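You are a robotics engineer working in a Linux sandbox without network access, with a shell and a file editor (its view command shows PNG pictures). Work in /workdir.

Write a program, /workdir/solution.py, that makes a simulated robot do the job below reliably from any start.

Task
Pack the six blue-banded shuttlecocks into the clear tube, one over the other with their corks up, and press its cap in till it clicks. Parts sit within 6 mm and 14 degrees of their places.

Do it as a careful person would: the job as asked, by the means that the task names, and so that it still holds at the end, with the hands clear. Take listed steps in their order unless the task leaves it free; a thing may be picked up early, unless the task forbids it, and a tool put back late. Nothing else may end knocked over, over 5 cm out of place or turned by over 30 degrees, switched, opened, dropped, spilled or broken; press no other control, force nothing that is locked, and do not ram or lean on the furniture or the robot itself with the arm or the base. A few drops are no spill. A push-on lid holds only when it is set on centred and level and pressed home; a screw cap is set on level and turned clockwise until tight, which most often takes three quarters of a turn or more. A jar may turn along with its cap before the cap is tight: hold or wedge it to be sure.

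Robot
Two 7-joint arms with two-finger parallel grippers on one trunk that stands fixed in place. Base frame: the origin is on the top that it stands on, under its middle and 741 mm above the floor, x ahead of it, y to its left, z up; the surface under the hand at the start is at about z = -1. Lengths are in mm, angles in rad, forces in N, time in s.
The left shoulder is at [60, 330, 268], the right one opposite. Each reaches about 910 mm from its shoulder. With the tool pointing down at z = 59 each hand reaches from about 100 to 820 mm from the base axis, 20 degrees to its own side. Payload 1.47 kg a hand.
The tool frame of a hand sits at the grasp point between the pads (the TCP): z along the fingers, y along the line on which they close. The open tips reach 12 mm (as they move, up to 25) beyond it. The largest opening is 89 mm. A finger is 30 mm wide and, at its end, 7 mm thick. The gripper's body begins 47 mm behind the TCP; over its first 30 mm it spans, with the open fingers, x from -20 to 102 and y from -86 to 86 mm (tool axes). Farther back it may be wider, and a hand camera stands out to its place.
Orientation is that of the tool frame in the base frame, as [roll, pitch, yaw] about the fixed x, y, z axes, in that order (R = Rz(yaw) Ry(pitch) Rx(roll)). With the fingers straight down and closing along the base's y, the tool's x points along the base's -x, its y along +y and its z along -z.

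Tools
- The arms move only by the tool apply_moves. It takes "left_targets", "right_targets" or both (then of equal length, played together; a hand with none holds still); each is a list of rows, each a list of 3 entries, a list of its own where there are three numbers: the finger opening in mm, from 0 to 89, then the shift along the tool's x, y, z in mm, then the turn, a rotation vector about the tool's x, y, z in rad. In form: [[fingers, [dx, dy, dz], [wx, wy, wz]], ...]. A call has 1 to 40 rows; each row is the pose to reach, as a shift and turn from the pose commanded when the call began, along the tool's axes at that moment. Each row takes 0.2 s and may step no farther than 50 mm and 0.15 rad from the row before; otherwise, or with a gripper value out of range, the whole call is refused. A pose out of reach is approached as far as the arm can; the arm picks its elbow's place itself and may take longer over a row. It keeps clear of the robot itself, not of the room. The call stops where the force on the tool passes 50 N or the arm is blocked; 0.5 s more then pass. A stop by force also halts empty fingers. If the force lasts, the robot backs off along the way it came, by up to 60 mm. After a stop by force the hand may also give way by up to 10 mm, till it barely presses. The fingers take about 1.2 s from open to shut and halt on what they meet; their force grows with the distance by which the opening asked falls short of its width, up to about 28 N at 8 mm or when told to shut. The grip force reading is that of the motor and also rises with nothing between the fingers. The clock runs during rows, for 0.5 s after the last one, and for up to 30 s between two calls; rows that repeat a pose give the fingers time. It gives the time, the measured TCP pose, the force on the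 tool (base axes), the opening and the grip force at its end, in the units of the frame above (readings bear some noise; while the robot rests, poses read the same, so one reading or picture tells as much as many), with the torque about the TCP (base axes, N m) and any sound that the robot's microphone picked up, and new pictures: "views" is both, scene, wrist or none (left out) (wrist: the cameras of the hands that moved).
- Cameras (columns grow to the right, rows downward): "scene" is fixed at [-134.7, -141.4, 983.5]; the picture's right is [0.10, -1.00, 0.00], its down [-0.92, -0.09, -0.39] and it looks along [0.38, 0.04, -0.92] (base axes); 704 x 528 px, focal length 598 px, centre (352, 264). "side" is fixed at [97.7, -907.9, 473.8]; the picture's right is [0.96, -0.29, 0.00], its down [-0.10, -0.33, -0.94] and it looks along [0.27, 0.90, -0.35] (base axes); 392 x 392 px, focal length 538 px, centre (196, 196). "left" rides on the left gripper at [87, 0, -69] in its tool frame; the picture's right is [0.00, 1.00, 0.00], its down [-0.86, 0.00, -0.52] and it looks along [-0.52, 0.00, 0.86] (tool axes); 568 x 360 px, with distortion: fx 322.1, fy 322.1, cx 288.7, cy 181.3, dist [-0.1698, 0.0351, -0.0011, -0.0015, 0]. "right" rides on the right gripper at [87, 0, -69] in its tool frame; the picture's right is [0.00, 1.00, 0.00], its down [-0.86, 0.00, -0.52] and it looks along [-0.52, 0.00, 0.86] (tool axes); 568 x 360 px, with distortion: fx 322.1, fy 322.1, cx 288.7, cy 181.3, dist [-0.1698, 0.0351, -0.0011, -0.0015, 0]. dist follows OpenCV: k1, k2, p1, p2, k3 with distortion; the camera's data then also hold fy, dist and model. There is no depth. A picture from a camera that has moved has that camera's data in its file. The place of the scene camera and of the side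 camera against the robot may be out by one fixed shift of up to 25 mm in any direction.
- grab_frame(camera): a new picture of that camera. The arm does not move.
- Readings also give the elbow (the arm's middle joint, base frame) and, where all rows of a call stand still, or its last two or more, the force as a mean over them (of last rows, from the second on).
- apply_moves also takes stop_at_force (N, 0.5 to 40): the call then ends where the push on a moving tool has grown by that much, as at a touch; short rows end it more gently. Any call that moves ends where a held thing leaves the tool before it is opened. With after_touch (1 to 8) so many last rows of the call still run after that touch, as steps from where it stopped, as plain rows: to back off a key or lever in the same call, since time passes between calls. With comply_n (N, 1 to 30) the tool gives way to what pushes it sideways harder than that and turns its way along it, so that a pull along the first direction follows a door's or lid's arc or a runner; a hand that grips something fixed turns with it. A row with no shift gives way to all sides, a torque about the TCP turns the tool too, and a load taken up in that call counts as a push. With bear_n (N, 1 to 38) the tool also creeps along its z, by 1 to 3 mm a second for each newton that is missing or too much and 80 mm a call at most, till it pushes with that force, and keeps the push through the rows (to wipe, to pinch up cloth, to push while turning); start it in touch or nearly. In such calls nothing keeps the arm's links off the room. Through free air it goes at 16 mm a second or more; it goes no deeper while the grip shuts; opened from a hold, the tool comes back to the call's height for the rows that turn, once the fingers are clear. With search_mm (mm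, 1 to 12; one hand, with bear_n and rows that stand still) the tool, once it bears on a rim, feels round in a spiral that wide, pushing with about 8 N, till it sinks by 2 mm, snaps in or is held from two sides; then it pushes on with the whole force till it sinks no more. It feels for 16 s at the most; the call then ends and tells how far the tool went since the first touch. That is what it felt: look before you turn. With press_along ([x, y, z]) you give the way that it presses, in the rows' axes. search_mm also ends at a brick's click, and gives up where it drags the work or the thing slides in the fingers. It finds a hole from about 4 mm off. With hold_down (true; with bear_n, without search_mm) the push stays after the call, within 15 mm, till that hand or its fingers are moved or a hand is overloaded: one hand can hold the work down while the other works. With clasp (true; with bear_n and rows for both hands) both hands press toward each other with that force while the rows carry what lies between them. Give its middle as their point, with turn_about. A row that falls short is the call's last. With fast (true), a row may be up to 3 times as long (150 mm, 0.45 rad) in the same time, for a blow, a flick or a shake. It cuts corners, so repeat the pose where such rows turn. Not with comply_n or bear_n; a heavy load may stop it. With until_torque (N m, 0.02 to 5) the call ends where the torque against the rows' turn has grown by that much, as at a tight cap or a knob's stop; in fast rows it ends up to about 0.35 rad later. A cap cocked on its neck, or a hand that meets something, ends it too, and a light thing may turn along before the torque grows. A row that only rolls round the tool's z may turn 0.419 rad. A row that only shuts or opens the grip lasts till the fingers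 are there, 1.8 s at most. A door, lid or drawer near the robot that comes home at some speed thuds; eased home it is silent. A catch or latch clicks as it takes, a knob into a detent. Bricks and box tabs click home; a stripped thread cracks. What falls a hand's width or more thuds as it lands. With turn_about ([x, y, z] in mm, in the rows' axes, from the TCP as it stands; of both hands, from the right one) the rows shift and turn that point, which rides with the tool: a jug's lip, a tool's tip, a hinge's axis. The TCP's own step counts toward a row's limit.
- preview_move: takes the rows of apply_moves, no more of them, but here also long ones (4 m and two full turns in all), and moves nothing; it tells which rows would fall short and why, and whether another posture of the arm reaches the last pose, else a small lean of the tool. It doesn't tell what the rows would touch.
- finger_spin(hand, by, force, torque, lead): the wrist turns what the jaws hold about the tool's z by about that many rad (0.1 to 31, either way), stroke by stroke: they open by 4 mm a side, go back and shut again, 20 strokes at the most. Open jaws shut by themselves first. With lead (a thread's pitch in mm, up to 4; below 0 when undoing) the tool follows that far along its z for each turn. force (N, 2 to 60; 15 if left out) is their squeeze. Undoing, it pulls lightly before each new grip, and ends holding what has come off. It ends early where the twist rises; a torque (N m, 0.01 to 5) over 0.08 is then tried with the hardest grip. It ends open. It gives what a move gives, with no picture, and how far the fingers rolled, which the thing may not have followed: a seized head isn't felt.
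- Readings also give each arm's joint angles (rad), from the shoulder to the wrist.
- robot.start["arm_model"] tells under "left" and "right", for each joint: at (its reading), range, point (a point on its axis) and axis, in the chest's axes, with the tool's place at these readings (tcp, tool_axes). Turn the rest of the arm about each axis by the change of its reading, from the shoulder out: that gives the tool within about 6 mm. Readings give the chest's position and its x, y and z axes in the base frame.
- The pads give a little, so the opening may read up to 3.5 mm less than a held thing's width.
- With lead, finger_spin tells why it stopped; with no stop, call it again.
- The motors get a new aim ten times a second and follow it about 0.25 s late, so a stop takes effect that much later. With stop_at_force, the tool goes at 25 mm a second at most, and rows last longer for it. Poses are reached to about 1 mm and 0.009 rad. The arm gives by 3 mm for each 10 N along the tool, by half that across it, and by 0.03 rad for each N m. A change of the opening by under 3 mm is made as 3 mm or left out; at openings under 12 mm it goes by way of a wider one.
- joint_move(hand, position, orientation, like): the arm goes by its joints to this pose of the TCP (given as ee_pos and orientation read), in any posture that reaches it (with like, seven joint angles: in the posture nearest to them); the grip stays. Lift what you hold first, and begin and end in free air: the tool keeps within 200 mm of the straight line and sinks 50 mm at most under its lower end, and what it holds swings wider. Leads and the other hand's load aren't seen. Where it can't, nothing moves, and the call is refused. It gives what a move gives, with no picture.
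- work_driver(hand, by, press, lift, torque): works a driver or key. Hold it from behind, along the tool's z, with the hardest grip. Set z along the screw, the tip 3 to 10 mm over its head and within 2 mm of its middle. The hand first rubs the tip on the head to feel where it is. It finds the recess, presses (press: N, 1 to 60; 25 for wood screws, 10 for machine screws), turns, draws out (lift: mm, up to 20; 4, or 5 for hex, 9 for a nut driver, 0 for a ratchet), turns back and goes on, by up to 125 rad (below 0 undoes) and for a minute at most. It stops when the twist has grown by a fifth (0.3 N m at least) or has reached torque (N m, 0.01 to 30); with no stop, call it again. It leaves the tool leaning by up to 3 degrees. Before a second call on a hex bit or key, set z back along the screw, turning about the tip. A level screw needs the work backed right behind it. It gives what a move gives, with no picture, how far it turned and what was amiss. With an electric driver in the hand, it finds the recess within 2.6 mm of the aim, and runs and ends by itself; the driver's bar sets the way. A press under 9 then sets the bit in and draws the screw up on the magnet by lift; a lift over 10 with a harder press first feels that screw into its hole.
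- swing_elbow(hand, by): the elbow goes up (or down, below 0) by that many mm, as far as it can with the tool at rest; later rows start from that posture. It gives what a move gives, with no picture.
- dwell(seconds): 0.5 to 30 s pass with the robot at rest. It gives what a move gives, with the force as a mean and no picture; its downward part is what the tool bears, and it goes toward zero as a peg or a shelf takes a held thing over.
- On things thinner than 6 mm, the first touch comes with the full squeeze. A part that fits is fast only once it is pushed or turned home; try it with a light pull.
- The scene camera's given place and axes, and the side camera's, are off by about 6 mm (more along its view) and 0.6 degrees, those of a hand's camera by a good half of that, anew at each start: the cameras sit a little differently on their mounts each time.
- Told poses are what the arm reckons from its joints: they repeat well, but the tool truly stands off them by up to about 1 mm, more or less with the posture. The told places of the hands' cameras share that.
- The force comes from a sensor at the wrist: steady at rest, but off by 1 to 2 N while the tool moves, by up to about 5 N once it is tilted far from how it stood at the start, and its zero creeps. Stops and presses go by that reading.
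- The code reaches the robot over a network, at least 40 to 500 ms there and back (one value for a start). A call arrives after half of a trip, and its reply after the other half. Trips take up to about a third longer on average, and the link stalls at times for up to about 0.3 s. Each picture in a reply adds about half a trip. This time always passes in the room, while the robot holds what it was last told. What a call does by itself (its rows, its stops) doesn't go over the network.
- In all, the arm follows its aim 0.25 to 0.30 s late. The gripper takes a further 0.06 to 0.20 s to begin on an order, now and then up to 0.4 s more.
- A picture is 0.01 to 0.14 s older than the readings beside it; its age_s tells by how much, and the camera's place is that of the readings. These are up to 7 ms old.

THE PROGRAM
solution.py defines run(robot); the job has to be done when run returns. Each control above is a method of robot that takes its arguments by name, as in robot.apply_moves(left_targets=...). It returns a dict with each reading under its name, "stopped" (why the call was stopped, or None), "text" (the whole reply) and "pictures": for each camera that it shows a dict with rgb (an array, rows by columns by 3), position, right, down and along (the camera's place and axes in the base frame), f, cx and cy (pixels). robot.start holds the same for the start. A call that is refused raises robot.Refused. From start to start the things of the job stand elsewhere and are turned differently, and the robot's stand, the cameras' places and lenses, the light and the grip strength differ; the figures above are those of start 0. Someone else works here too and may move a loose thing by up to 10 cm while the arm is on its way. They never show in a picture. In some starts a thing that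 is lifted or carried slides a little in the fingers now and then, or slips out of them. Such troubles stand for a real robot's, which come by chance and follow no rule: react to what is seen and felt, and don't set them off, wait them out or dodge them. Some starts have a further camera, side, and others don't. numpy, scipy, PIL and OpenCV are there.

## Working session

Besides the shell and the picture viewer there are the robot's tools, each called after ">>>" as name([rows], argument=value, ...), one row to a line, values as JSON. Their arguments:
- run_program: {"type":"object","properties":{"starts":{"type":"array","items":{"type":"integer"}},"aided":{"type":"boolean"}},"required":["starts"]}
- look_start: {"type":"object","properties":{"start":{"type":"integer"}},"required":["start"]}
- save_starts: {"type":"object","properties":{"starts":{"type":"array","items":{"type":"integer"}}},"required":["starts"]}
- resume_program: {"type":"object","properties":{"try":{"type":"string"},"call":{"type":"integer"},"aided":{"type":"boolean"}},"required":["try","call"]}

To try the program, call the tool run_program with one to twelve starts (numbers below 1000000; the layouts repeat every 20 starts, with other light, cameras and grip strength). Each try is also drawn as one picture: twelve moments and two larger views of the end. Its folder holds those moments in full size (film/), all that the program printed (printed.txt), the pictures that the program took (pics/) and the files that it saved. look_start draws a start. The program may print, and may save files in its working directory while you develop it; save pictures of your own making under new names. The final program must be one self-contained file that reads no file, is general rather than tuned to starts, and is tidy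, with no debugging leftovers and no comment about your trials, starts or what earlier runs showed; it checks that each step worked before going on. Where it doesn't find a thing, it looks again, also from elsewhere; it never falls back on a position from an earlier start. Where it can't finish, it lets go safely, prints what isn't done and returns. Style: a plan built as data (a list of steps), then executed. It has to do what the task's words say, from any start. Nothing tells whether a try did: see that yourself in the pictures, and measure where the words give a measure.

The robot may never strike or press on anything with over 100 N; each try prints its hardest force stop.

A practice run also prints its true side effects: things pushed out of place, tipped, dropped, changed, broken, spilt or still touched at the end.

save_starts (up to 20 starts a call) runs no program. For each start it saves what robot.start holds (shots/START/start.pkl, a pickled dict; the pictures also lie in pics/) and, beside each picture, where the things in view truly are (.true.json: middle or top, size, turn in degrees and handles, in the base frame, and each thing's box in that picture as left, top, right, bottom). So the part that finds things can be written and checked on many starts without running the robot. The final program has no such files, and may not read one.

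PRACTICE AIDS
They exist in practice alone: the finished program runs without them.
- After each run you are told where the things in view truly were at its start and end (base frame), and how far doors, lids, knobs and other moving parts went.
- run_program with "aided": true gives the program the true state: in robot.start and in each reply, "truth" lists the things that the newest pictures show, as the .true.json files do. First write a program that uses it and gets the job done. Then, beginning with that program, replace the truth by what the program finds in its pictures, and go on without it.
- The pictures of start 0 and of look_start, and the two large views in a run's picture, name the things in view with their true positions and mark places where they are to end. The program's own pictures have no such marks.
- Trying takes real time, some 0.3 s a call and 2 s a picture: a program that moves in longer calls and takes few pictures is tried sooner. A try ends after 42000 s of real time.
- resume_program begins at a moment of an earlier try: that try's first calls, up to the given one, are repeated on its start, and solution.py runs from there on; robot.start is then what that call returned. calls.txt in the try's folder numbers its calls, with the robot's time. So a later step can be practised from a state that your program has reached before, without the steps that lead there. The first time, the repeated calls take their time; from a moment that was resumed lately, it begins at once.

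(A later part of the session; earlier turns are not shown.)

View /workdir/runs/011_start1/film.png

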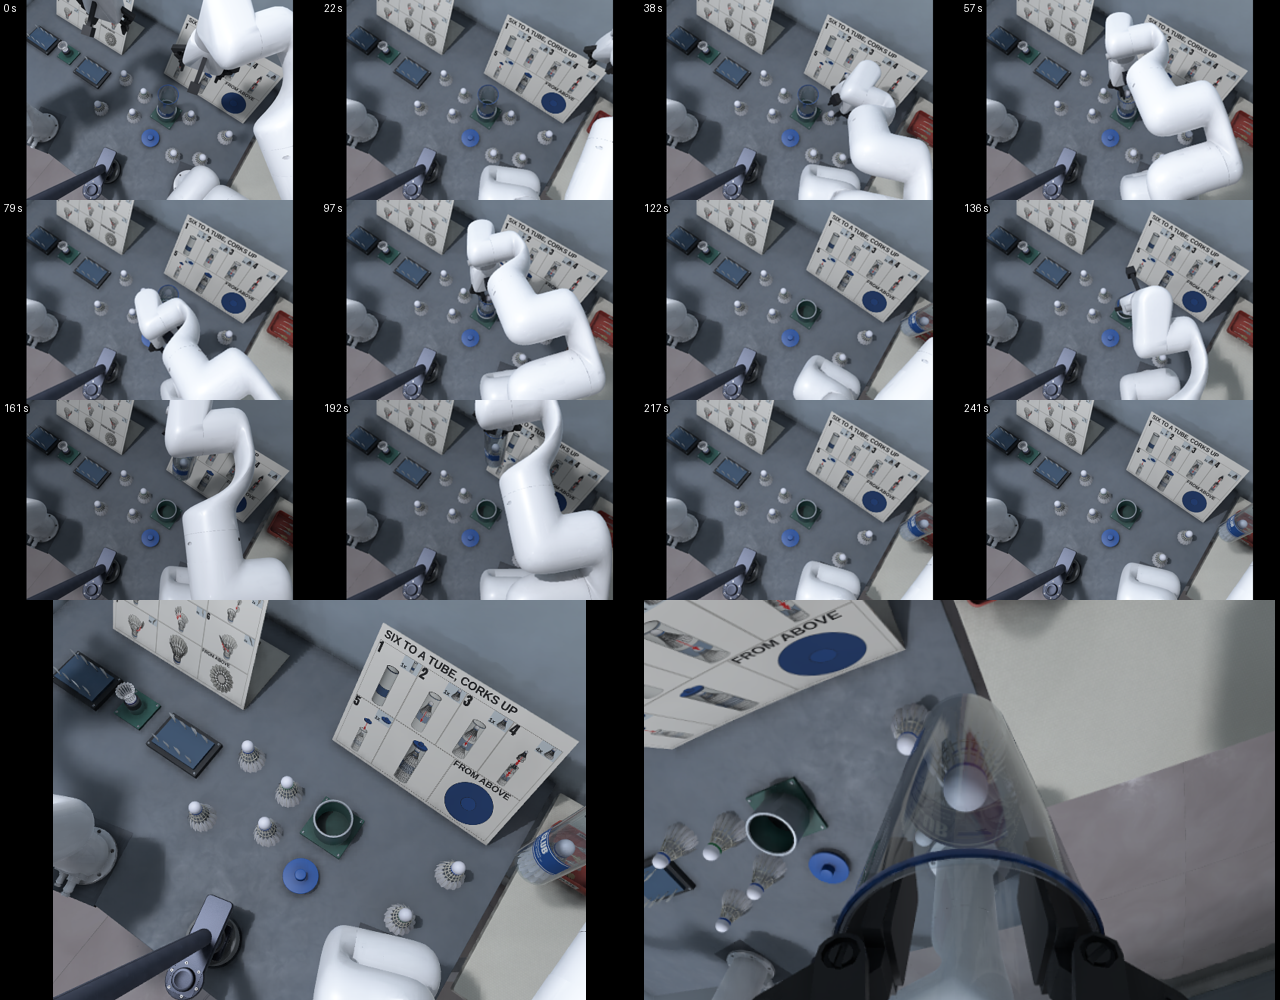

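```bash
cd /workdir && for s in 0 2 4; do echo START $s; grep -E 'insert|held|rim|top |^pack|^==|take/grip|fit \[|chose' runs/011_start$s/full.txt | grep -v ' pic ' | sed -E 's/ q \[[^]]*\]//' | cut -c1-130 | head -$([ $s = 0 ] && echo 75 || echo 38); done
```

```text
START 0
== look over the table
      rim [ 361.  -138.5  232.2] [array([ 361.1, -136.8,  234.3]), array([ 362.2, -142.1,  235.5]), array([ 360.1, -132.6,  235.7]
      top [-1.6  1.  22.2] 0.77 0.88 -0.57
== pack shuttlecock 1
      chose right [ 406.9 -238.8   81.8] [6.02, -0.25] 107 of 41 gap 28 roll 0.4
      fit [ 405.5 -234.4   70.6] [1.5 3.6 0.4] [0.0, 0.62, 0.48]
   # 19 41.0 take/grip r [408.5, -234.9, 82.1] f-0.26 t-0.25 F [-0.2, 0.1, 0.1] w 26.4 
   # 20 45.2 pack/insert r [363.6, -137.1, 339.7] f0.57 t-0.26 F [0.2, -0.1, -0.3] w 26.4 
      held [ 2.4 -0.3  9.3] [13.9 -0.4  5.5] 0.76
      rim off [-0.7  0.2  0. ]
   # 22 46.6 pack/insert r [360.4, -139.1, 328.3] f0.57 t-0.24 F [0.2, -0.2, 0.0] w 26.4 
   # 23 47.6 pack/insert r [360.5, -139.2, 322.1] f0.57 t-0.24 F [-0.1, -0.2, -0.1] w 26.4 
   # 24 48.9 pack/insert r [360.7, -139.1, 315.0] f0.57 t-0.25 F [0.3, -0.3, 0.1] w 26.4 ['TOUCH']
   # 25 50.2 pack/insert r [360.7, -138.8, 337.0] f0.57 t-0.25 F [0.1, -0.2, -0.1] w 26.4 
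      held [ 3.1 -0.4  8.5] [10.6 -0.4  5.7] 0.77
      rim off [-0.4  0.7  0.5]
   # 27 51.6 pack/insert r [360.1, -139.9, 327.8] f0.57 t-0.18 F [0.2, -0.1, -0.2] w 26.4 
   # 28 52.6 pack/insert r [359.3, -139.3, 322.2] f0.57 t-0.19 F [0.1, -0.1, -0.1] w 26.4 
   # 29 53.9 pack/insert r [359.7, -138.9, 314.4] f0.57 t-0.19 F [0.0, -0.2, 0.1] w 26.4 ['TOUCH']
   # 30 55.3 pack/insert r [359.9, -139.2, 337.7] f0.57 t-0.19 F [0.1, 0.0, 0.1] w 26.4 
      held [ 3.8 -0.4  8.1] [ 7.3 -0.1  6.5] 0.84
      rim off [-0.3  0.4  0.7]
   # 32 56.6 pack/insert r [358.4, -140.4, 327.5] f0.57 t-0.13 F [-0.1, 0.0, 0.0] w 26.4 
   # 33 57.6 pack/insert r [358.6, -139.4, 321.8] f0.57 t-0.12 F [0.3, -0.1, 0.0] w 26.4 
   # 34 63.2 pack/insert r [358.8, -140.3, 212.2] f0.57 t-0.13 F [-0.1, -0.1, 0.6] w 26.4 ['TOUCH']
   # 35 64.6 insert/grip r [359.6, -139.7, 215.0] f0.57 t-0.13 F [-0.3, -0.5, 4.4] w 31.2 ['heard: thud']
   # 36 66.2 pack/insert r [358.0, -140.7, 289.1] f0.57 t-0.13 F [0.3, 0.1, 0.0] w 34.4 
      top [  -1.     0.6 -125.3] 0.99 1.0 0.5
== pack shuttlecock 2
      chose left [ 188.  -132.    82.2] [4.97, 0.0] 111 of 99 gap 42 roll 0.0
      fit [ 197.6 -132.3   70.1] [ 9.6 -0.3 -0. ] [0.0, 0.68, 0.37]
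   # 46 85.5 take/grip l [197.4, -132.6, 82.5] f-1.30 t0.00 F [-0.1, 0.0, 0.4] w 26.4 
   # 47 89.3 pack/insert l [361.5, -138.0, 339.7] f-1.00 t0.00 F [-0.1, 0.2, -0.1] w 26.4 
      held [2.8 0.4 8.8] [-0.3  0.7 -5.2] 0.86
      rim off [-1.2  1.1 -0.2]
   # 49 90.7 pack/insert l [359.2, -133.8, 327.0] f-1.00 t0.00 F [-0.1, 0.1, -0.1] w 26.4 
   # 50 91.7 pack/insert l [359.4, -134.2, 320.5] f-1.00 t0.01 F [0.0, -0.1, 0.0] w 26.4 
   # 51 92.8 pack/insert l [359.4, -134.9, 315.6] f-1.00 t0.01 F [0.2, 0.1, -0.2] w 26.4 ['TOUCH']
   # 52 94.2 pack/insert l [358.5, -134.7, 336.7] f-1.00 t0.01 F [-0.1, 0.2, -0.1] w 26.4 
      held [ 3.5 -0.1  9.2] [-3.9  0.2 -6. ] 0.8
      rim off [-0.7  0.9 -0.2]
   # 54 95.6 pack/insert l [358.8, -134.7, 326.7] f-1.00 t0.07 F [-0.2, 0.1, 0.1] w 26.4 
   # 55 96.6 pack/insert l [358.5, -133.6, 320.8] f-1.00 t0.07 F [-0.2, 0.0, 0.1] w 26.4 
   # 56 102.0 pack/insert l [357.8, -134.5, 212.2] f-1.00 t0.07 F [0.3, -0.6, 1.0] w 26.4 ['TOUCH']
   # 57 107.8 insert/grip l [358.3, -134.4, 213.5] f-1.00 t0.07 F [1.3, -0.2, 2.5] w 28.0 ['heard: thud']
   # 58 109.4 pack/insert l [357.8, -133.7, 289.8] f-1.00 t0.07 F [0.0, -0.1, -0.3] w 34.0 
      top [  -0.1   -1.1 -106.3] 1.0 1.0 0.25
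== pack shuttlecock 3
      chose left [ 206.  -234.    82.2] [4.97, 0.0] 113 of 66 gap 48 roll 0.0
      fit [ 208.4 -235.    70.3] [ 2.4 -1.   0.2] [0.0, 0.63, 0.35]
   # 67 120.3 take/grip l [207.8, -235.0, 82.3] f-1.31 t-0.00 F [0.1, -0.1, 0.0] w 26.0 
   # 68 124.1 pack/insert l [361.0, -138.4, 340.5] f-1.00 t0.00 F [0.0, 0.2, 0.1] w 26.0 
      held [3.7 0.1 8.1] [-0.5 -0.  -3.8] 0.8
      rim off [-0.9  0.8 -0.2]
   # 70 125.5 pack/insert l [358.3, -134.6, 325.6] f-1.00 t0.01 F [0.0, 0.0, 0.2] w 26.0 
   # 71 126.5 pack/insert l [358.2, -134.5, 320.3] f-1.00 t0.01 F [-0.1, 0.1, 0.1] w 26.0 
   # 72 127.7 pack/insert l [358.0, -135.2, 315.0] f-1.00 t0.01 F [0.0, 0.0, 0.0] w 26.0 ['TOUCH']
   # 73 129.1 pack/insert l [358.0, -134.0, 335.8] f-1.00 t0.01 F [-0.3, 0.2, -0.3] w 26.0 
      held [3.2 0.2 8.9] [-3.2 -0.4 -5.1] 0.77
      rim off [-0.9  0.9 -0.2]
   # 75 130.4 pack/insert l [357.6, -134.9, 327.5] f-1.00 t0.06 F [-0.1, 0.1, -0.1] w 26.0 
   # 76 131.4 pack/insert l [357.9, -135.2, 319.6] f-1.00 t0.05 F [0.0, 0.1, 0.3] w 26.0 
   # 77 132.7 pack/insert l [357.7, -135.8, 314.6] f-1.00 t0.05 F [0.0, 0.0, 0.0] w 26.0 ['TOUCH']
   # 78 134.1 pack/insert l [357.7, -134.9, 336.8] f-1.00 t0.05 F [-0.1, 0.1, -0.1] w 26.0 
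      held [3.1 0.6 9.1] [-5.6  0.3 -3.4] 0.81
      rim off [-0.9  0.7 -0.1]
   # 80 135.4 pack/insert l [358.9, -134.0, 327.3] f-1.00 t0.10 F [0.1, 0.0, -0.1] w 26.0 
   # 81 136.4 pack/insert l [358.9, -134.0, 321.2] f-1.00 t0.10 F [-0.3, 0.4, 0.1] w 26.0 
   # 82 137.6 pack/insert l [358.8, -134.1, 314.3] f-1.00 t0.10 F [-0.2, 0.2, 0.1] w 26.0 ['TOUCH']
   # 83 139.0 pack/insert l [358.6, -134.0, 336.6] f-1.00 t0.09 F [-0.2, 0.1, -0.3] w 26.0 
      held [ 3.5  0.3 10.3] [-7.5 -0.4 -4.2] 0.83
      rim off [-0.5  0.2  0. ]
   # 85 140.4 pack/insert l [358.0, -134.2, 327.7] f-1.00 t0.14 F [-0.1, 0.2, 0.3] w 26.0 
   # 86 141.4 pack/insert l [357.3, -134.7, 322.3] f-1.01 t0.13 F [-0.2, 0.0, 0.0] w 26.0 
   # 87 142.7 pack/insert l [358.0, -135.1, 314.2] f-1.01 t0.13 F [0.0, 0.3, -0.2] w 26.0 ['TOUCH']
START 2
== look over the table
      rim [ 346.4 -112.6  229.7] [array([ 345.4, -113.1,  229.6]), array([ 345.6, -116.9,  231.9]), array([ 348.6, -107.2,  233.6]
      top [-0.1  1.6 30. ] 0.73 0.83 -0.62
== pack shuttlecock 1
      chose right [ 320.  -234.    79.7] [0.52, 0.0] 119 of 60 gap 28 roll 0.2
      fit [ 318.7 -233.4   68.5] [-1.3  0.6  0.8] [0.0, 0.77, 0.3]
   # 19 48.8 take/grip r [318.5, -233.0, 80.6] f0.52 t0.00 F [0.0, -0.1, 0.3] w 25.9 
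   # 20 52.8 pack/insert r [347.2, -113.1, 336.9] f0.65 t-0.01 F [-0.1, -0.3, -0.1] w 25.9 
      held [ 1.5  0.3 10.2] [ 0.6  0.1 -3.1] 0.83
      rim off [-0.4 -0.7 -0.1]
   # 22 55.2 pack/insert r [344.7, -113.6, 326.3] f0.65 t-0.01 F [-0.3, 0.1, 0.1] w 25.9 
   # 23 56.6 pack/insert r [345.1, -113.7, 319.9] f0.65 t-0.00 F [-0.3, 0.1, -0.2] w 25.9 
   # 24 58.3 pack/insert r [345.0, -113.8, 312.3] f0.65 t-0.01 F [0.0, -0.4, 0.1] w 25.9 ['TOUCH']
   # 25 60.1 pack/insert r [344.6, -112.9, 336.9] f0.65 t-0.01 F [0.1, -0.1, -0.2] w 25.9 
      held [ 2.9  0.  10.1] [-1.8 -0.5 -4.6] 0.79
      rim off [ 0.2 -0.1  0. ]
   # 27 62.5 pack/insert r [344.5, -115.9, 325.2] f0.64 t0.03 F [-0.1, 0.0, -0.1] w 25.9 
   # 28 63.8 pack/insert r [343.3, -114.6, 319.3] f0.65 t0.04 F [-0.1, 0.0, -0.2] w 25.9 
   # 29 65.4 pack/insert r [344.3, -114.1, 312.9] f0.65 t0.03 F [0.1, -0.2, -0.2] w 25.9 ['TOUCH']
   # 30 67.2 pack/insert r [344.1, -114.7, 336.0] f0.65 t0.04 F [0.0, -0.1, -0.4] w 25.9 
      held [ 3.9 -0.1  9.4] [-4.7 -0.9 -6.7] 0.84
      rim off [ 0.1  0.  -0. ]
   # 32 69.5 pack/insert r [343.5, -116.6, 324.7] f0.65 t0.08 F [0.2, -0.2, 0.1] w 25.9 
   # 33 70.9 pack/insert r [343.8, -116.4, 318.3] f0.65 t0.08 F [-0.2, -0.2, 0.1] w 25.9 
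   # 34 72.5 pack/insert r [344.1, -116.6, 312.8] f0.65 t0.09 F [-0.1, -0.4, -0.3] w 25.9 ['TOUCH']
   # 35 74.3 pack/insert r [343.9, -116.0, 335.0] f0.65 t0.09 F [-0.1, 0.0, -0.4] w 25.9 
      held [ 3.8 -0.1  9.5] [-7.7 -0.5 -6.3] 0.86
      rim off [ 0.  -0.2  0. ]
   # 37 76.6 pack/insert r [342.9, -116.6, 324.8] f0.64 t0.13 F [-0.3, -0.4, 0.0] w 25.9 
   # 38 78.0 pack/insert r [342.7, -116.8, 318.5] f0.65 t0.13 F [-0.3, -0.3, 0.3] w 25.9 
   # 39 79.6 pack/insert r [343.1, -116.6, 312.5] f0.65 t0.13 F [0.0, -0.2, 0.3] w 25.9 ['TOUCH']
   # 40 81.4 pack/insert r [342.5, -116.3, 335.3] f0.65 t0.13 F [0.0, -0.4, 0.0] w 25.9 
pack shuttlecock 1: the skirt catches on the rim
      top [ 0.4  1.3 29.4] 0.74 0.88 -0.58
      chose right [ 310.  -240.    79.7] [0.26, 0.0] 119 of 67 gap 28 roll 0.1
      fit [ 306.2 -239.3   69. ] [-3.8  0.7  1.3] [0.0, 0.81, 0.29]
   # 63 136.1 take/grip r [307.1, -239.2, 81.3] f0.26 t0.00 F [0.0, 0.0, 0.9] w 26.2 
   # 64 140.1 pack/insert r [345.9, -112.9, 337.8] f0.65 t0.00 F [-0.5, -0.3, -0.3] w 26.2 
START 4
== look over the table
      rim [376.  -75.6 224.6] [array([376.6, -74.5, 221.9]), array([380.1, -79. , 225.6]), array([373.2, -70.5, 226. ]), array([37
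      top [ 1.6  0.9 25.7] 0.75 0.79 -0.57
== pack shuttlecock 1
      chose right [ 414.6 -173.5   74.2] [5.76, -0.25] 105 of 48 gap 29 roll 0.7
      fit [ 414.3 -172.5   62.4] [ 2.3 -0.5 -0.2] [0.0, 0.57, 0.5]
   # 19 45.9 take/grip r [416.6, -174.6, 74.6] f-0.52 t-0.25 F [-0.2, 0.3, 3.4] w 26.0 
   # 20 51.0 pack/insert r [377.5, -74.3, 331.7] f0.68 t-0.25 F [0.1, -0.6, 0.2] w 26.0 
      held [ 0.8 -0.  11.8] [16.   0.1  5.5] 0.83
      rim off [-0.3  0.2  0.1]
   # 22 52.8 pack/insert r [378.1, -73.0, 322.0] f0.67 t-0.28 F [0.2, -0.5, -0.1] w 26.0 
   # 23 54.0 pack/insert r [377.7, -74.4, 316.8] f0.68 t-0.28 F [0.2, -0.6, 0.1] w 26.0 
   # 24 55.5 pack/insert r [377.8, -74.3, 306.4] f0.68 t-0.28 F [0.2, -0.7, 0.0] w 26.0 ['TOUCH']
   # 25 57.1 pack/insert r [377.5, -74.5, 331.8] f0.68 t-0.28 F [0.1, -0.6, 0.0] w 26.0 
      held [ 1.8 -0.2 10.8] [13.4 -0.   5.2] 0.81
      rim off [-0.3  0.4  0.3]
   # 27 59.0 pack/insert r [376.3, -75.0, 322.4] f0.68 t-0.24 F [0.3, -0.6, -0.1] w 26.0 
   # 28 60.2 pack/insert r [376.5, -74.8, 315.9] f0.67 t-0.23 F [0.3, -0.5, 0.1] w 26.0 
   # 29 65.5 pack/insert r [376.9, -74.6, 209.8] f0.68 t-0.23 F [0.3, -0.7, 0.2] w 26.0 
   # 30 66.9 insert/grip r [377.1, -74.3, 211.8] f0.68 t-0.23 F [-0.1, -0.9, 3.0] w 31.9 ['heard: thud']
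   # 31 68.7 pack/insert r [376.8, -74.2, 283.7] f0.67 t-0.24 F [0.3, -0.5, 0.1] w 34.1 
      top [  -1.1    2.1 -133.7] 1.0 1.0 0.52
== pack shuttlecock 2
      chose right [ 280.  -204.    74.6] [0.52, 0.0] 112 of 89 gap 17 roll 0.0
      fit [ 281.7 -205.3   62.4] [ 1.7 -1.3 -0.2] [0.0, 0.58, 0.4]
   # 40 82.1 take/grip r [282.0, -205.6, 74.6] f0.53 t0.00 F [-0.3, 0.3, 0.4] w 26.4 
   # 41 86.1 pack/insert r [376.7, -76.3, 332.1] f0.67 t0.00 F [-0.2, 0.2, 0.2] w 26.4 
      held [ 1.7 -0.4  9.8] [  0.7   0.2 -10.6] 0.9
      rim off [-0.5  0.6  0. ]
   # 43 87.9 pack/insert r [374.6, -76.7, 320.6] f0.68 t-0.01 F [-0.2, 0.1, 0.2] w 26.4 
   # 44 89.1 pack/insert r [374.8, -75.1, 314.4] f0.68 t-0.01 F [-0.2, 0.2, 0.2] w 26.4 
   # 45 94.7 pack/insert r [374.4, -76.2, 202.7] f0.68 t-0.01 F [-0.1, -0.1, 0.4] w 26.4 ['TOUCH']
   # 46 96.3 insert/grip r [375.5, -75.6, 205.4] f0.68 t-0.01 F [0.1, -0.7, 4.5] w 31.3 ['heard: thud']
   # 47 98.0 pack/insert r [373.4, -76.8, 281.9] f0.68 t-0.01 F [-0.2, 0.1, -0.6] w 31.9 
      top [-15.2 -12.3 -25.8] 0.91 0.96 0.54
== pack shuttlecock 3
      chose right [228.   14.   74.6] [1.05, 0.0] 117 of 110 gap 57 roll 0.1
pack shuttlecock 3: stopped in row 13 (right hand): the force on the tool passed its limit at 60 N (the readings are from after th
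```

```bash
cd /workdir/dev; wc -l *.py; cat p1_see.py
```

```text
    28 base.py
    25 e1.py
    21 e2.py
    31 e3.py
    29 e4.py
    17 e5.py
    34 e6.py
     9 ed.py
    73 fit1.py
    23 fit2.py
    21 fit3.py
    19 fit4.py
    43 lib.py
    42 logger.py
   466 p1_see.py
   185 p2_move.py
   372 p3_job.py
    10 pics.py
  1023 sol.py
    10 t1.py
    20 t2.py
    43 t3.py
    21 t4.py
    27 t5.py
    27 t6.py
    28 t7.py
    18 t8.py
  2665 total
"""Packs the six blue-banded shuttlecocks into the tube and presses its cap in.

Lengths are in mm, angles in rad, forces in N; places are in the base frame.
"""
import contextlib
import itertools
from dataclasses import dataclass
from typing import Callable

import cv2
import numpy as np
from scipy import ndimage
from scipy.optimize import least_squares
from scipy.spatial.transform import Rotation

X, Y, UP = np.eye(3)
BEARINGS = np.linspace(0, 2 * np.pi, 24, endpoint=False)
# The plan of the table before the robot: the size of a cell, and its first and last corner.
CELL, PLAN_FROM, PLAN_TO = 2.0, np.array([-100.0, -620.0]), np.array([700.0, 600.0])

# A shuttlecock, measured along its axis from the middle of the cork's dome.
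CORK_RADIUS = 12.8
BAND_TOP, BAND_FOOT = -7.0, -10.6
THREADS = ((-24.0, 14.1), (-36.0, 17.75))  # height and radius
RIB_PITCH = np.pi / 8
VANE_TOP, VANE_RADIUS = -45.0, 23.0
SKIRT_FOOT, SKIRT_RADIUS = -72.0, 31.0
LYING_SLOPE = -0.26
# The tube, measured from the middle of its blue rim.
RIM_RADIUS, TUBE_HEIGHT = 35.65, 234.0
FIRST_CORK, STACK_PITCH = -152.0, 25.5
# The cap, measured from the middle of its edge: over the table, over the rim, and up to its face.
CAP_RADIUS, CAP_HEIGHT, CAP_SEAT, CAP_FACE = 38.1, 9.5, 3.0, 3.0


def unit(v):
    return v / (np.linalg.norm(v, axis=-1, keepdims=True) + 1e-12)


def heading(angle, slope=0.0):
    return np.array([np.cos(angle) * np.cos(slope), np.sin(angle) * np.cos(slope), np.sin(slope)])


def bearing(v):
    return np.arctan2(v[..., 1], v[..., 0])


def wrap(angle):
    return (angle + np.pi) % (2 * np.pi) - np.pi


def apart(a, b):
    """The level distance between two places."""
    return np.linalg.norm(np.asarray(a)[..., :2] - np.asarray(b)[..., :2], axis=-1)


def turn(rotation_vector):
    return Rotation.from_rotvec(rotation_vector).as_matrix()


def turn_of(matrix):
    return Rotation.from_matrix(matrix).as_rotvec()


# ---------------------------------------------------------------- pictures

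class View:
    """A picture with its camera. Its fields are logarithms, so that light and shade cancel."""

    def __init__(self, picture, shift=0.0):
        self.eye = np.array(picture["position"], float) + shift
        self.axes = np.array([picture["right"], picture["down"], picture["along"]], float)
        self.focal = np.array([picture["f"], picture.get("fy", picture["f"])])
        self.centre = np.array([picture["cx"], picture["cy"]])
        self.dist = np.array(picture.get("dist", np.zeros(5)), float)
        smooth = cv2.GaussianBlur(np.asarray(picture["rgb"], np.float32), (0, 0), 0.6)
        red, green, blue = np.moveaxis(np.log(smooth + 20.0), -1, 0)
        self.size = np.array(red.shape[::-1])
        self.light = red
        self.blue = blue - red - np.median(blue - red)
        self.green = green - red - np.median(green - red)
        self.clear = np.ones(red.shape, np.uint8)

    def project(self, points):
        x, y, depth = np.moveaxis((points - self.eye) @ self.axes.T, -1, 0)
        depth = np.maximum(depth, 0.5 * np.hypot(x, y) + 1e-6)
        x, y = x / depth, y / depth
        k1, k2, p1, p2, k3 = self.dist
        r2 = x * x + y * y
        scale = 1 + r2 * (k1 + r2 * (k2 + r2 * k3))
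        bent = [x * scale + 2 * p1 * x * y + p2 * (r2 + 2 * x * x),
                y * scale + 2 * p2 * x * y + p1 * (r2 + 2 * y * y)]
        return np.stack(bent, -1) * self.focal + self.centre

    def scale(self, point):
        """Pixels for a millimetre at a point."""
        return self.focal[0] / np.linalg.norm(point - self.eye)

    def overlap(self, first, second, size):
        return np.linalg.norm(self.project(first) - self.project(second)) < size * self.scale(first)

    @staticmethod
    def read(field, pixels):
        return ndimage.map_coordinates(field, [pixels[..., 1], pixels[..., 0]], order=1, mode="nearest")

    def shows(self, pixels):
        inside = np.all((pixels > 2) & (pixels < self.size - 3), axis=-1)
        return inside & (self.read(self.clear, pixels) > 0)

    def hide(self, corners):
        """Marks what lies behind a convex body as unseen."""
        cv2.fillConvexPoly(self.clear, cv2.convexHull(self.project(corners).round().astype(np.int32)), 0)

    def edges(self, outline):
        """Pixels on an outline (lines that run anticlockwise round a thing) and their outward normals."""
        lines = [self.project(line) for line in outline]
        pixels = np.concatenate([(line[1:] + line[:-1]) / 2 for line in lines])
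        along = unit(np.concatenate([np.diff(line, axis=0) for line in lines]))
        return pixels, along[:, ::-1] * [-1, 1]

    def support(self, field, outline, width, contrast, shifts=np.zeros((1, 2))):
        """For each shift of an outline, the share of it where the field falls outward."""
        pixels, normals = self.edges(outline)
        pixels = pixels + shifts[:, None]
        fall = self.read(field, pixels - width * normals) - self.read(field, pixels + width * normals)
        shown = self.shows(pixels)
        votes = np.sum(np.clip(fall / contrast, -0.5, 1) * shown, axis=1)
        return votes / np.maximum(shown.sum(axis=1), 0.7 * len(normals))

    def best(self, field, outline_of, trials, width, contrast):
        return max(trials, key=lambda trial: self.support(field, outline_of(trial), width, contrast)[0])

    def fit(self, field, outline_of, guess, spread, reaches, contrast, line_width=None):
        """Fits an outline's parameters to the field's edges, or to a thin line of a given width.

        Returns the parameters and the share of the outline that agrees with the picture.
        """
        guess = np.array(guess, float)
        found, share = guess, 0.0
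        for reach in reaches:
            pixels, normals = self.edges(outline_of(found))
            steps = np.arange(-reach - 6, reach + 6.01, 0.2)
            profile = self.read(field, pixels[:, None] + steps[:, None] * normals[:, None])
            if line_width:
                answer = (ndimage.gaussian_filter1d(profile, 1.7 * line_width)
                          - ndimage.gaussian_filter1d(profile, 4.0 * line_width))
            else:
                answer = -15 * ndimage.gaussian_filter1d(profile, 4, order=1)
            answer = answer * (np.abs(steps) <= reach) * (1 - 0.3 * (steps / reach) ** 2)
            aims = pixels + steps[answer.argmax(axis=1), None] * normals
            shown = self.shows(pixels)
            used = shown & (answer.max(axis=1) > contrast)

            def misses(values):
                return np.sum((self.edges(outline_of(values))[0] - aims) * normals, axis=1)[used]

            found = least_squares(lambda v: np.r_[misses(v), 0.5 * (v - guess) / spread], found,
                                  loss="soft_l1", f_scale=0.5, x_scale=spread, max_nfev=15).x
            share = np.sum(np.abs(misses(found)) < 1.5) / max(shown.sum(), 0.5 * len(shown))
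        return found, share

    def plan_view(self, field, height):
        """The field as it lies on a level plane: the cells' places, their values and whether they are seen."""
        x, y = np.meshgrid(*[np.arange(*ends, CELL) for ends in zip(PLAN_FROM, PLAN_TO)], indexing="ij")
        places = np.stack([x, y, np.full_like(x, height)], -1)
        pixels = self.project(places)
        return places, self.read(field, pixels), self.shows(pixels)


def cell_of(places):
    cells = (np.clip(places[..., :2], PLAN_FROM, PLAN_TO - CELL) - PLAN_FROM) / CELL
    return tuple(np.moveaxis(cells.astype(int), -1, 0))


def disc(radius):
    return cv2.getStructuringElement(cv2.MORPH_ELLIPSE, (2 * radius + 1, 2 * radius + 1))


def level_moves(reach, step):
    steps = np.arange(-reach, reach + step / 2, step)
    return np.array([(x, y, 0.0) for x in steps for y in steps])


def peaks(places, score, least, most):
    top = (score == ndimage.maximum_filter(score, 9)) & (score > least)
    return places[top][np.argsort(-score[top])[:most]]


# ---------------------------------------------------------------- outlines

def arc(centre, radius, first, second, start=0.0, end=2 * np.pi, count=48):
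    angles = np.linspace(start, end, count + 1)[:, None]
    return centre + radius * (np.cos(angles) * first + np.sin(angles) * second)


def across(axis, toward):
    """Two directions square to an axis; the first is the nearest to the given one."""
    second = unit(np.cross(axis, toward + 1e-6 * X))
    return np.cross(second, axis), second


def dome_outline(eye, cork, axis, start=np.pi / 2, end=3 * np.pi / 2):
    distance = np.linalg.norm(eye - cork)
    sight = (eye - cork) / distance
    lean = CORK_RADIUS / distance
    return arc(cork + CORK_RADIUS * lean * sight, CORK_RADIUS * np.sqrt(1 - lean ** 2),
               *across(sight, -axis), start, end, 24)


def band_outline(eye, cork, axis, height=BAND_TOP, half=1.2):
    return arc(cork + height * axis, CORK_RADIUS, *across(axis, eye - cork), -half, half, 18)


def cork_outline(eye, cork, axis):
    return [dome_outline(eye, cork, axis), band_outline(eye, cork, axis)]


def skirt_outline(eye, cork, axis):
    near, side = across(axis, eye - cork)
    foot = cork + SKIRT_FOOT * axis
    above, beside = (eye - foot) @ axis, (eye - foot) @ near
    taper = (SKIRT_RADIUS - VANE_RADIUS) / (VANE_TOP - SKIRT_FOOT)
    half = np.arccos(np.clip((SKIRT_RADIUS - above * taper) / (beside + 1e-6), -1, 1))
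    hem = arc(foot, SKIRT_RADIUS, near, side, -half, half if above > 0 else half - 2 * np.pi, 28)
    if half > 2.4:
        return [hem]
    tops = arc(cork + VANE_TOP * axis, VANE_RADIUS, near, side, -half, half, 1)
    return [np.linspace(tops[0], hem[0], 6), hem, np.linspace(hem[-1], tops[1], 6)]


def shuttle_outline(eye, cork, axis):
    return cork_outline(eye, cork, axis) + skirt_outline(eye, cork, axis)


def thread_outline(eye, cork, axis):
    """The band and the two threads, which stay sharp in the gripper's shade."""
    outline = [band_outline(eye, cork, axis, BAND_TOP, 1.0), band_outline(eye, cork, axis, BAND_FOOT, 1.0)[::-1]]
    for height, radius in THREADS:
        thread = arc(cork + height * axis, radius, *across(axis, eye - cork), -0.9, 0.9, 24)
        outline += [thread - 1.3 * axis, thread[::-1] + 1.3 * axis]
    return outline


def rib_outline(eye, cork, axis, spin):
    upper, lower = [arc(cork + height * axis, radius + 0.9, *across(axis, eye - cork),
                        spin - 2 * RIB_PITCH, spin + 2 * RIB_PITCH, 4) for height, radius in THREADS]
    flank = 0.8 * across(axis, eye - cork)[1]
    ribs = [np.linspace(0.85 * a + 0.15 * b, 0.15 * a + 0.85 * b, 9) for a, b in zip(upper, lower)]
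    return [line for rib in ribs for line in (rib - flank, rib[::-1] + flank)]


def fingertip(opening):
    """How far the fingertips reach beyond the TCP."""
    return np.interp(opening, [0, 26, 38, 50, 70, 89], [25.0, 24.6, 23.7, 22.3, 18.2, 12.0])


def finger_outline(opening):
    """The edges of the two fingers that stand out against the room, in the tool's frame."""
    inner, outer, tip = opening / 2, opening / 2 + 7, fingertip(opening)
    ends = [[(15, outer, tip - 14), (15, outer, tip - 3)], [(15, outer - 1, tip), (15, inner + 3, tip)],
            [(11, inner, tip), (-11, inner, tip)], [(-15, inner, tip - 4), (-15, inner, tip - 18)]]
    lines = [np.linspace(*pair, 7) + [-1.0, 0.0, 1.3] for pair in ends]  # blur makes them look farther off
    return lines + [line[::-1] * [1, -1, 1] for line in lines]


# ---------------------------------------------------------------- finding things

@dataclass(eq=False)
class Shuttle:
    cork: np.ndarray
    axis: np.ndarray  # from the skirt to the cork
    blueness: float = 0.0

    def at(self, height):
        return self.cork + height * self.axis

    @property
    def stands(self):
        return self.axis[2] > 0.7


@dataclass
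class Hold:
    """How a thing sits in the fingers: its place in the tool's frame and its swing about the closing line."""
    point: np.ndarray
    pitch: float
    skew: float = 0.0

    @property
    def axis(self):
        return -unit(np.array([np.sin(self.pitch), self.skew, np.cos(self.pitch)]))


def fit_mount(view, place, axes, opening):
    """How far a hand's camera sits off its told place (tool axes), judged by the fingers; or None."""
    def outline_of(shift):
        return [place + (line - shift) @ axes.T for line in finger_outline(opening)]

    shifts = np.mgrid[-12:13:3, -12:13:3, -12:13:3].reshape(3, -1).T
    guess = view.best(-view.light, outline_of, shifts, 5, 1.0)
    shift, share = view.fit(-view.light, outline_of, guess, (6, 6, 6), (10, 4, 2), 0.1)
    return shift if share > 0.65 else None


def fit_rim(view, guess, spread):
    """The middle of the tube's rim, a thin blue ring, near a guess; or None."""
    rim, share = view.fit(view.blue, lambda v: [arc(v, RIM_RADIUS, X, Y, count=72)], guess, spread, (10, 3, 2),
                          0.02, line_width=max(1.5, 3 * view.scale(guess)))
    return rim if share > 0.65 and abs(rim[2] - guess[2]) < 40 else None


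def find_rim(view):
    thin = cv2.morphologyEx(view.blue, cv2.MORPH_TOPHAT, np.ones((11, 11), np.uint8))
    places, values, shown = view.plan_view(np.minimum(thin, 0.25), TUBE_HEIGHT - 5)
    off_ring = np.abs(CELL * np.hypot(*np.mgrid[-24:25, -24:25]) - RIM_RADIUS)
    ring, flanks = off_ring < 2, (off_ring > 4) & (off_ring < 9)
    score = cv2.filter2D(values * shown, -1, ring / ring.sum() - flanks / flanks.sum())
    rims = (fit_rim(view, guess, (20, 20, 20)) for guess in peaks(places, score, 0.05, 3))
    return next((rim for rim in rims if rim is not None), None)


def find_open_table(views, table):
    """For each cell of the plan, how far it is from the pale boards and from all that was not seen."""
    votes = 0.0
    for view in views:
        _, paleness, shown = view.plan_view(view.light - np.median(view.light) - 2 * view.blue, table)
        pale = cv2.morphologyEx(np.uint8(paleness > 0.45), cv2.MORPH_CLOSE, disc(5))
        votes = votes + shown * (0.55 - pale)
    blocked = cv2.morphologyEx(np.uint8(votes <= 0), cv2.MORPH_CLOSE, disc(5))
    blocked = cv2.morphologyEx(np.uint8(ndimage.binary_fill_holes(blocked)), cv2.MORPH_OPEN, disc(25))
    return CELL * (ndimage.distance_transform_edt(1 - blocked) - ndimage.distance_transform_edt(blocked))


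def band_colour(view, cork, axis):
    """Evidence for a blue band (above zero) or a green one (below); larger from near and from the side."""
    heights = np.linspace(BAND_TOP + 6, BAND_FOOT - 3, 14)
    pixels = view.project(np.array([band_outline(view.eye, cork, axis, height, 0.9) for height in heights]))
    if not view.shows(pixels).all():
        return 0.0
    blue, green = [view.read(field, pixels).mean(axis=1) for field in (view.blue, view.green)]
    return (blue - green)[np.argmax(blue + green)] - (blue - green)[0]


def shuttle_score(view, cork, axis, reach=4):
    """How well a shuttlecock near this pose explains the picture, and the cork's best level place."""
    scale = view.scale(cork)
    moves = level_moves(reach, 2)
    shifts = view.project(cork + moves) - view.project(cork)
    head = view.support(view.light, cork_outline(view.eye, cork, axis), 1 + 1.5 * scale, 0.2, shifts)
    skirt = view.support(view.light, skirt_outline(view.eye, cork, axis), 1 + 4 * scale, 0.2, shifts)
    score = (head + skirt + np.minimum(head, skirt)) / 3
    return score.max(), cork + moves[score.argmax()]


def bright_spots(view, height):
    places, light, shown = view.plan_view(view.light, height)
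    spot = cv2.GaussianBlur(light, (0, 0), 3.5) - cv2.GaussianBlur(light, (0, 0), 6)
    return peaks(places, spot * shown, 0.02, 80)


def find_shuttles(views, room, lying_too):
    """The shuttlecocks on the table: those guesses on which the views agree best."""
    rests = [(-SKIRT_FOOT, [UP])]
    if lying_too:
        rests.append((CORK_RADIUS, [heading(angle, LYING_SLOPE) for angle in BEARINGS]))
    guesses = []
    for view, (height, axes) in itertools.product(views, rests):
        for spot in filter(room.is_open, bright_spots(view, room.table + height)):
            axis = view.best(view.light, lambda a: shuttle_outline(view.eye, spot, a), axes, 3, 0.2)
            score, cork = shuttle_score(view, spot, axis)
            if score > 0.6:
                seen = [(other, *shuttle_score(other, cork, axis)) for other in views]
                votes = sum(max(score - 0.5, 0) for _, score, _ in seen)
                blueness = sum(band_colour(other, place, axis) for other, score, place in seen if score > 0.6)
                guesses.append((votes, view, Shuttle(cork, axis, blueness)))
    found = []
    for votes, view, shuttle in sorted(guesses, key=lambda guess: -guess[0]):
        if votes > 0.4 and not any(view.overlap(shuttle.at(-35), other.at(-35), 30) for other in found):
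            found.append(shuttle)
            shuttle.votes = votes  #dev
    return found


def fit_shuttle(view, shuttle):
    """The shuttlecock as a close look shows it, or None if it is not there."""
    start = shuttle_score(view, shuttle.cork, shuttle.axis, reach=14)[1]
    if shuttle.stands:
        axis = UP
        cork, _ = view.fit(view.light, lambda v: cork_outline(view.eye, v, UP), start, (5, 5, 0.3), (6, 3, 2), 0.05)
    else:
        found, _ = view.fit(view.light, lambda v: shuttle_outline(view.eye, v[:3], heading(*v[3:])),
                            np.r_[start, bearing(shuttle.axis), LYING_SLOPE], (5, 5, 0.3, 0.2, 0.02), (14, 6, 3), 0.05)
        cork, axis = found[:3], heading(*found[3:])
    blueness = band_colour(view, cork, axis)
    print("      fit", cork, cork - shuttle.cork, np.round([bearing(axis), shuttle_score(view, cork, axis, 0)[0], blueness], 2).tolist())  #dev
    if shuttle_score(view, cork, axis, reach=0)[0] > 0.45 and abs(blueness) > 0.08:
        return Shuttle(cork, axis, blueness)
    return None


def fit_held_shuttle(view, place, axes, hold):
    """How the shuttlecock sits in the fingers now, or None if the picture does not show it."""
    def posed(values):
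        return view.eye, place + axes @ values[:3], axes @ Hold(values[:3], *values[3:5]).axis

    def threads(values):
        return thread_outline(*posed(values))

    def ribs(values):
        return rib_outline(*posed(values), values[5])

    slides = [np.r_[hold.point + slide * X, hold.pitch, 0, 0] for slide in np.arange(-18, 18, 0.7)]
    guess = view.best(view.light, lambda v: threads(v)[:2], slides, 2, 0.5)
    swings = [guess + [slide - 17 * swing, 0, 0, swing, 0, 0]
              for swing in np.arange(-0.4, 0.4, 0.02) for slide in np.arange(-2.1, 2.2, 0.7)]
    guess = view.best(view.light, threads, swings, 2, 0.3)
    guess, _ = view.fit(view.light, threads, guess, (3, 1, 0.5, 0.1, 0.01, 1), (3,), 0.05)
    spins = [np.r_[guess[:5], spin] for spin in np.linspace(-0.5, 0.5, 12) * RIB_PITCH]
    found, share = view.fit(view.light, lambda v: threads(v) + ribs(v), view.best(view.light, ribs, spins, 2, 0.3),
                            (5, 1, 5, 0.1, 0.02, 0.2), (3, 2, 2), 0.05)
    print("      held", found[:3], found[3:] * 57.3, round(share, 2))  #dev
    return Hold(found[:3], *found[3:5]) if share > 0.6 else None


def find_top_cork(view, rim):
    """The uppermost cork in the tube, seen from straight above; or None if there is none."""
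    def outline_of(cork):
        return [dome_outline(view.eye, cork, X, 0, 2 * np.pi)]

    moves, trials = level_moves(21, 1.5), []
    for centre in rim + np.arange(FIRST_CORK, 30, STACK_PITCH / 2)[:, None] * UP:
        score = view.support(view.light, outline_of(centre), 2, 0.3, view.project(centre + moves) - view.project(centre))
        trials.append((score.max(), centre + moves[score.argmax()]))
    score, guess = max(trials, key=lambda trial: trial[0])
    cork, share = view.fit(view.light, outline_of, guess, (5, 5, 30), (3, 2, 2), 0.03)
    brightness = view.read(view.light, view.project(cork[None]))[0] - np.median(view.light)
    print("      top", cork - rim, round(score, 2), round(share, 2), round(float(brightness), 2))  #dev
    return cork if score > 0.5 and share > 0.6 and brightness > 0 else None


def fit_cap(view, guess, spread, axis=UP, hinge=X):
    """The cap's middle and its lean about a hinge, near a guess; or None."""
    def outline_of(values, radius=CAP_RADIUS):
        return [arc(values[:3], radius, *across(turn(values[3] * hinge) @ axis, hinge))]

    moves = level_moves(15, 3)
    shifts = view.project(guess + moves) - view.project(guess)
    score = view.support(view.blue, outline_of(np.r_[guess, 0]), 1 + 3 * view.scale(guess), 0.5, shifts)
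    found, share = view.fit(view.blue, outline_of, np.r_[guess + moves[score.argmax()], 0], spread, (12, 4, 2), 0.05)
    pixels = view.project(outline_of(found, 27)[0])
    face = view.read(view.blue, pixels[view.shows(pixels)])
    print("      cap", found[:3], found[:3] - guess, round(found[3] * 57.3, 1), round(share, 2), len(face) and round(float(np.median(face)), 2))  #dev
    return found if share > 0.6 and np.sum(face > 0.3) > 0.6 * len(face) else None


def find_cap(views, room):
    """The middle of the cap on the table, or None."""
    radius = CELL * np.hypot(*np.mgrid[-26:27, -26:27])
    face, surround = radius < CAP_RADIUS - 4, (radius > CAP_RADIUS + 5) & (radius < CAP_RADIUS + 13)
    votes = 0.0
    for view in views:
        places, blue, shown = view.plan_view(np.clip(view.blue / 0.2 - 1.2, 0, 1), room.table + CAP_HEIGHT)
        score = cv2.filter2D(blue * shown, -1, face / face.sum() - 2 * surround / surround.sum())
        votes = votes + np.maximum(score - 0.4, 0)
    print("      cap votes", [(p[:2].tolist(), round(float(votes[cell_of(p)]), 2)) for p in peaks(places, votes, 0.05, 3)])  #dev
    return next(filter(room.is_open, peaks(places, votes, 0.35, 3)), None)
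```

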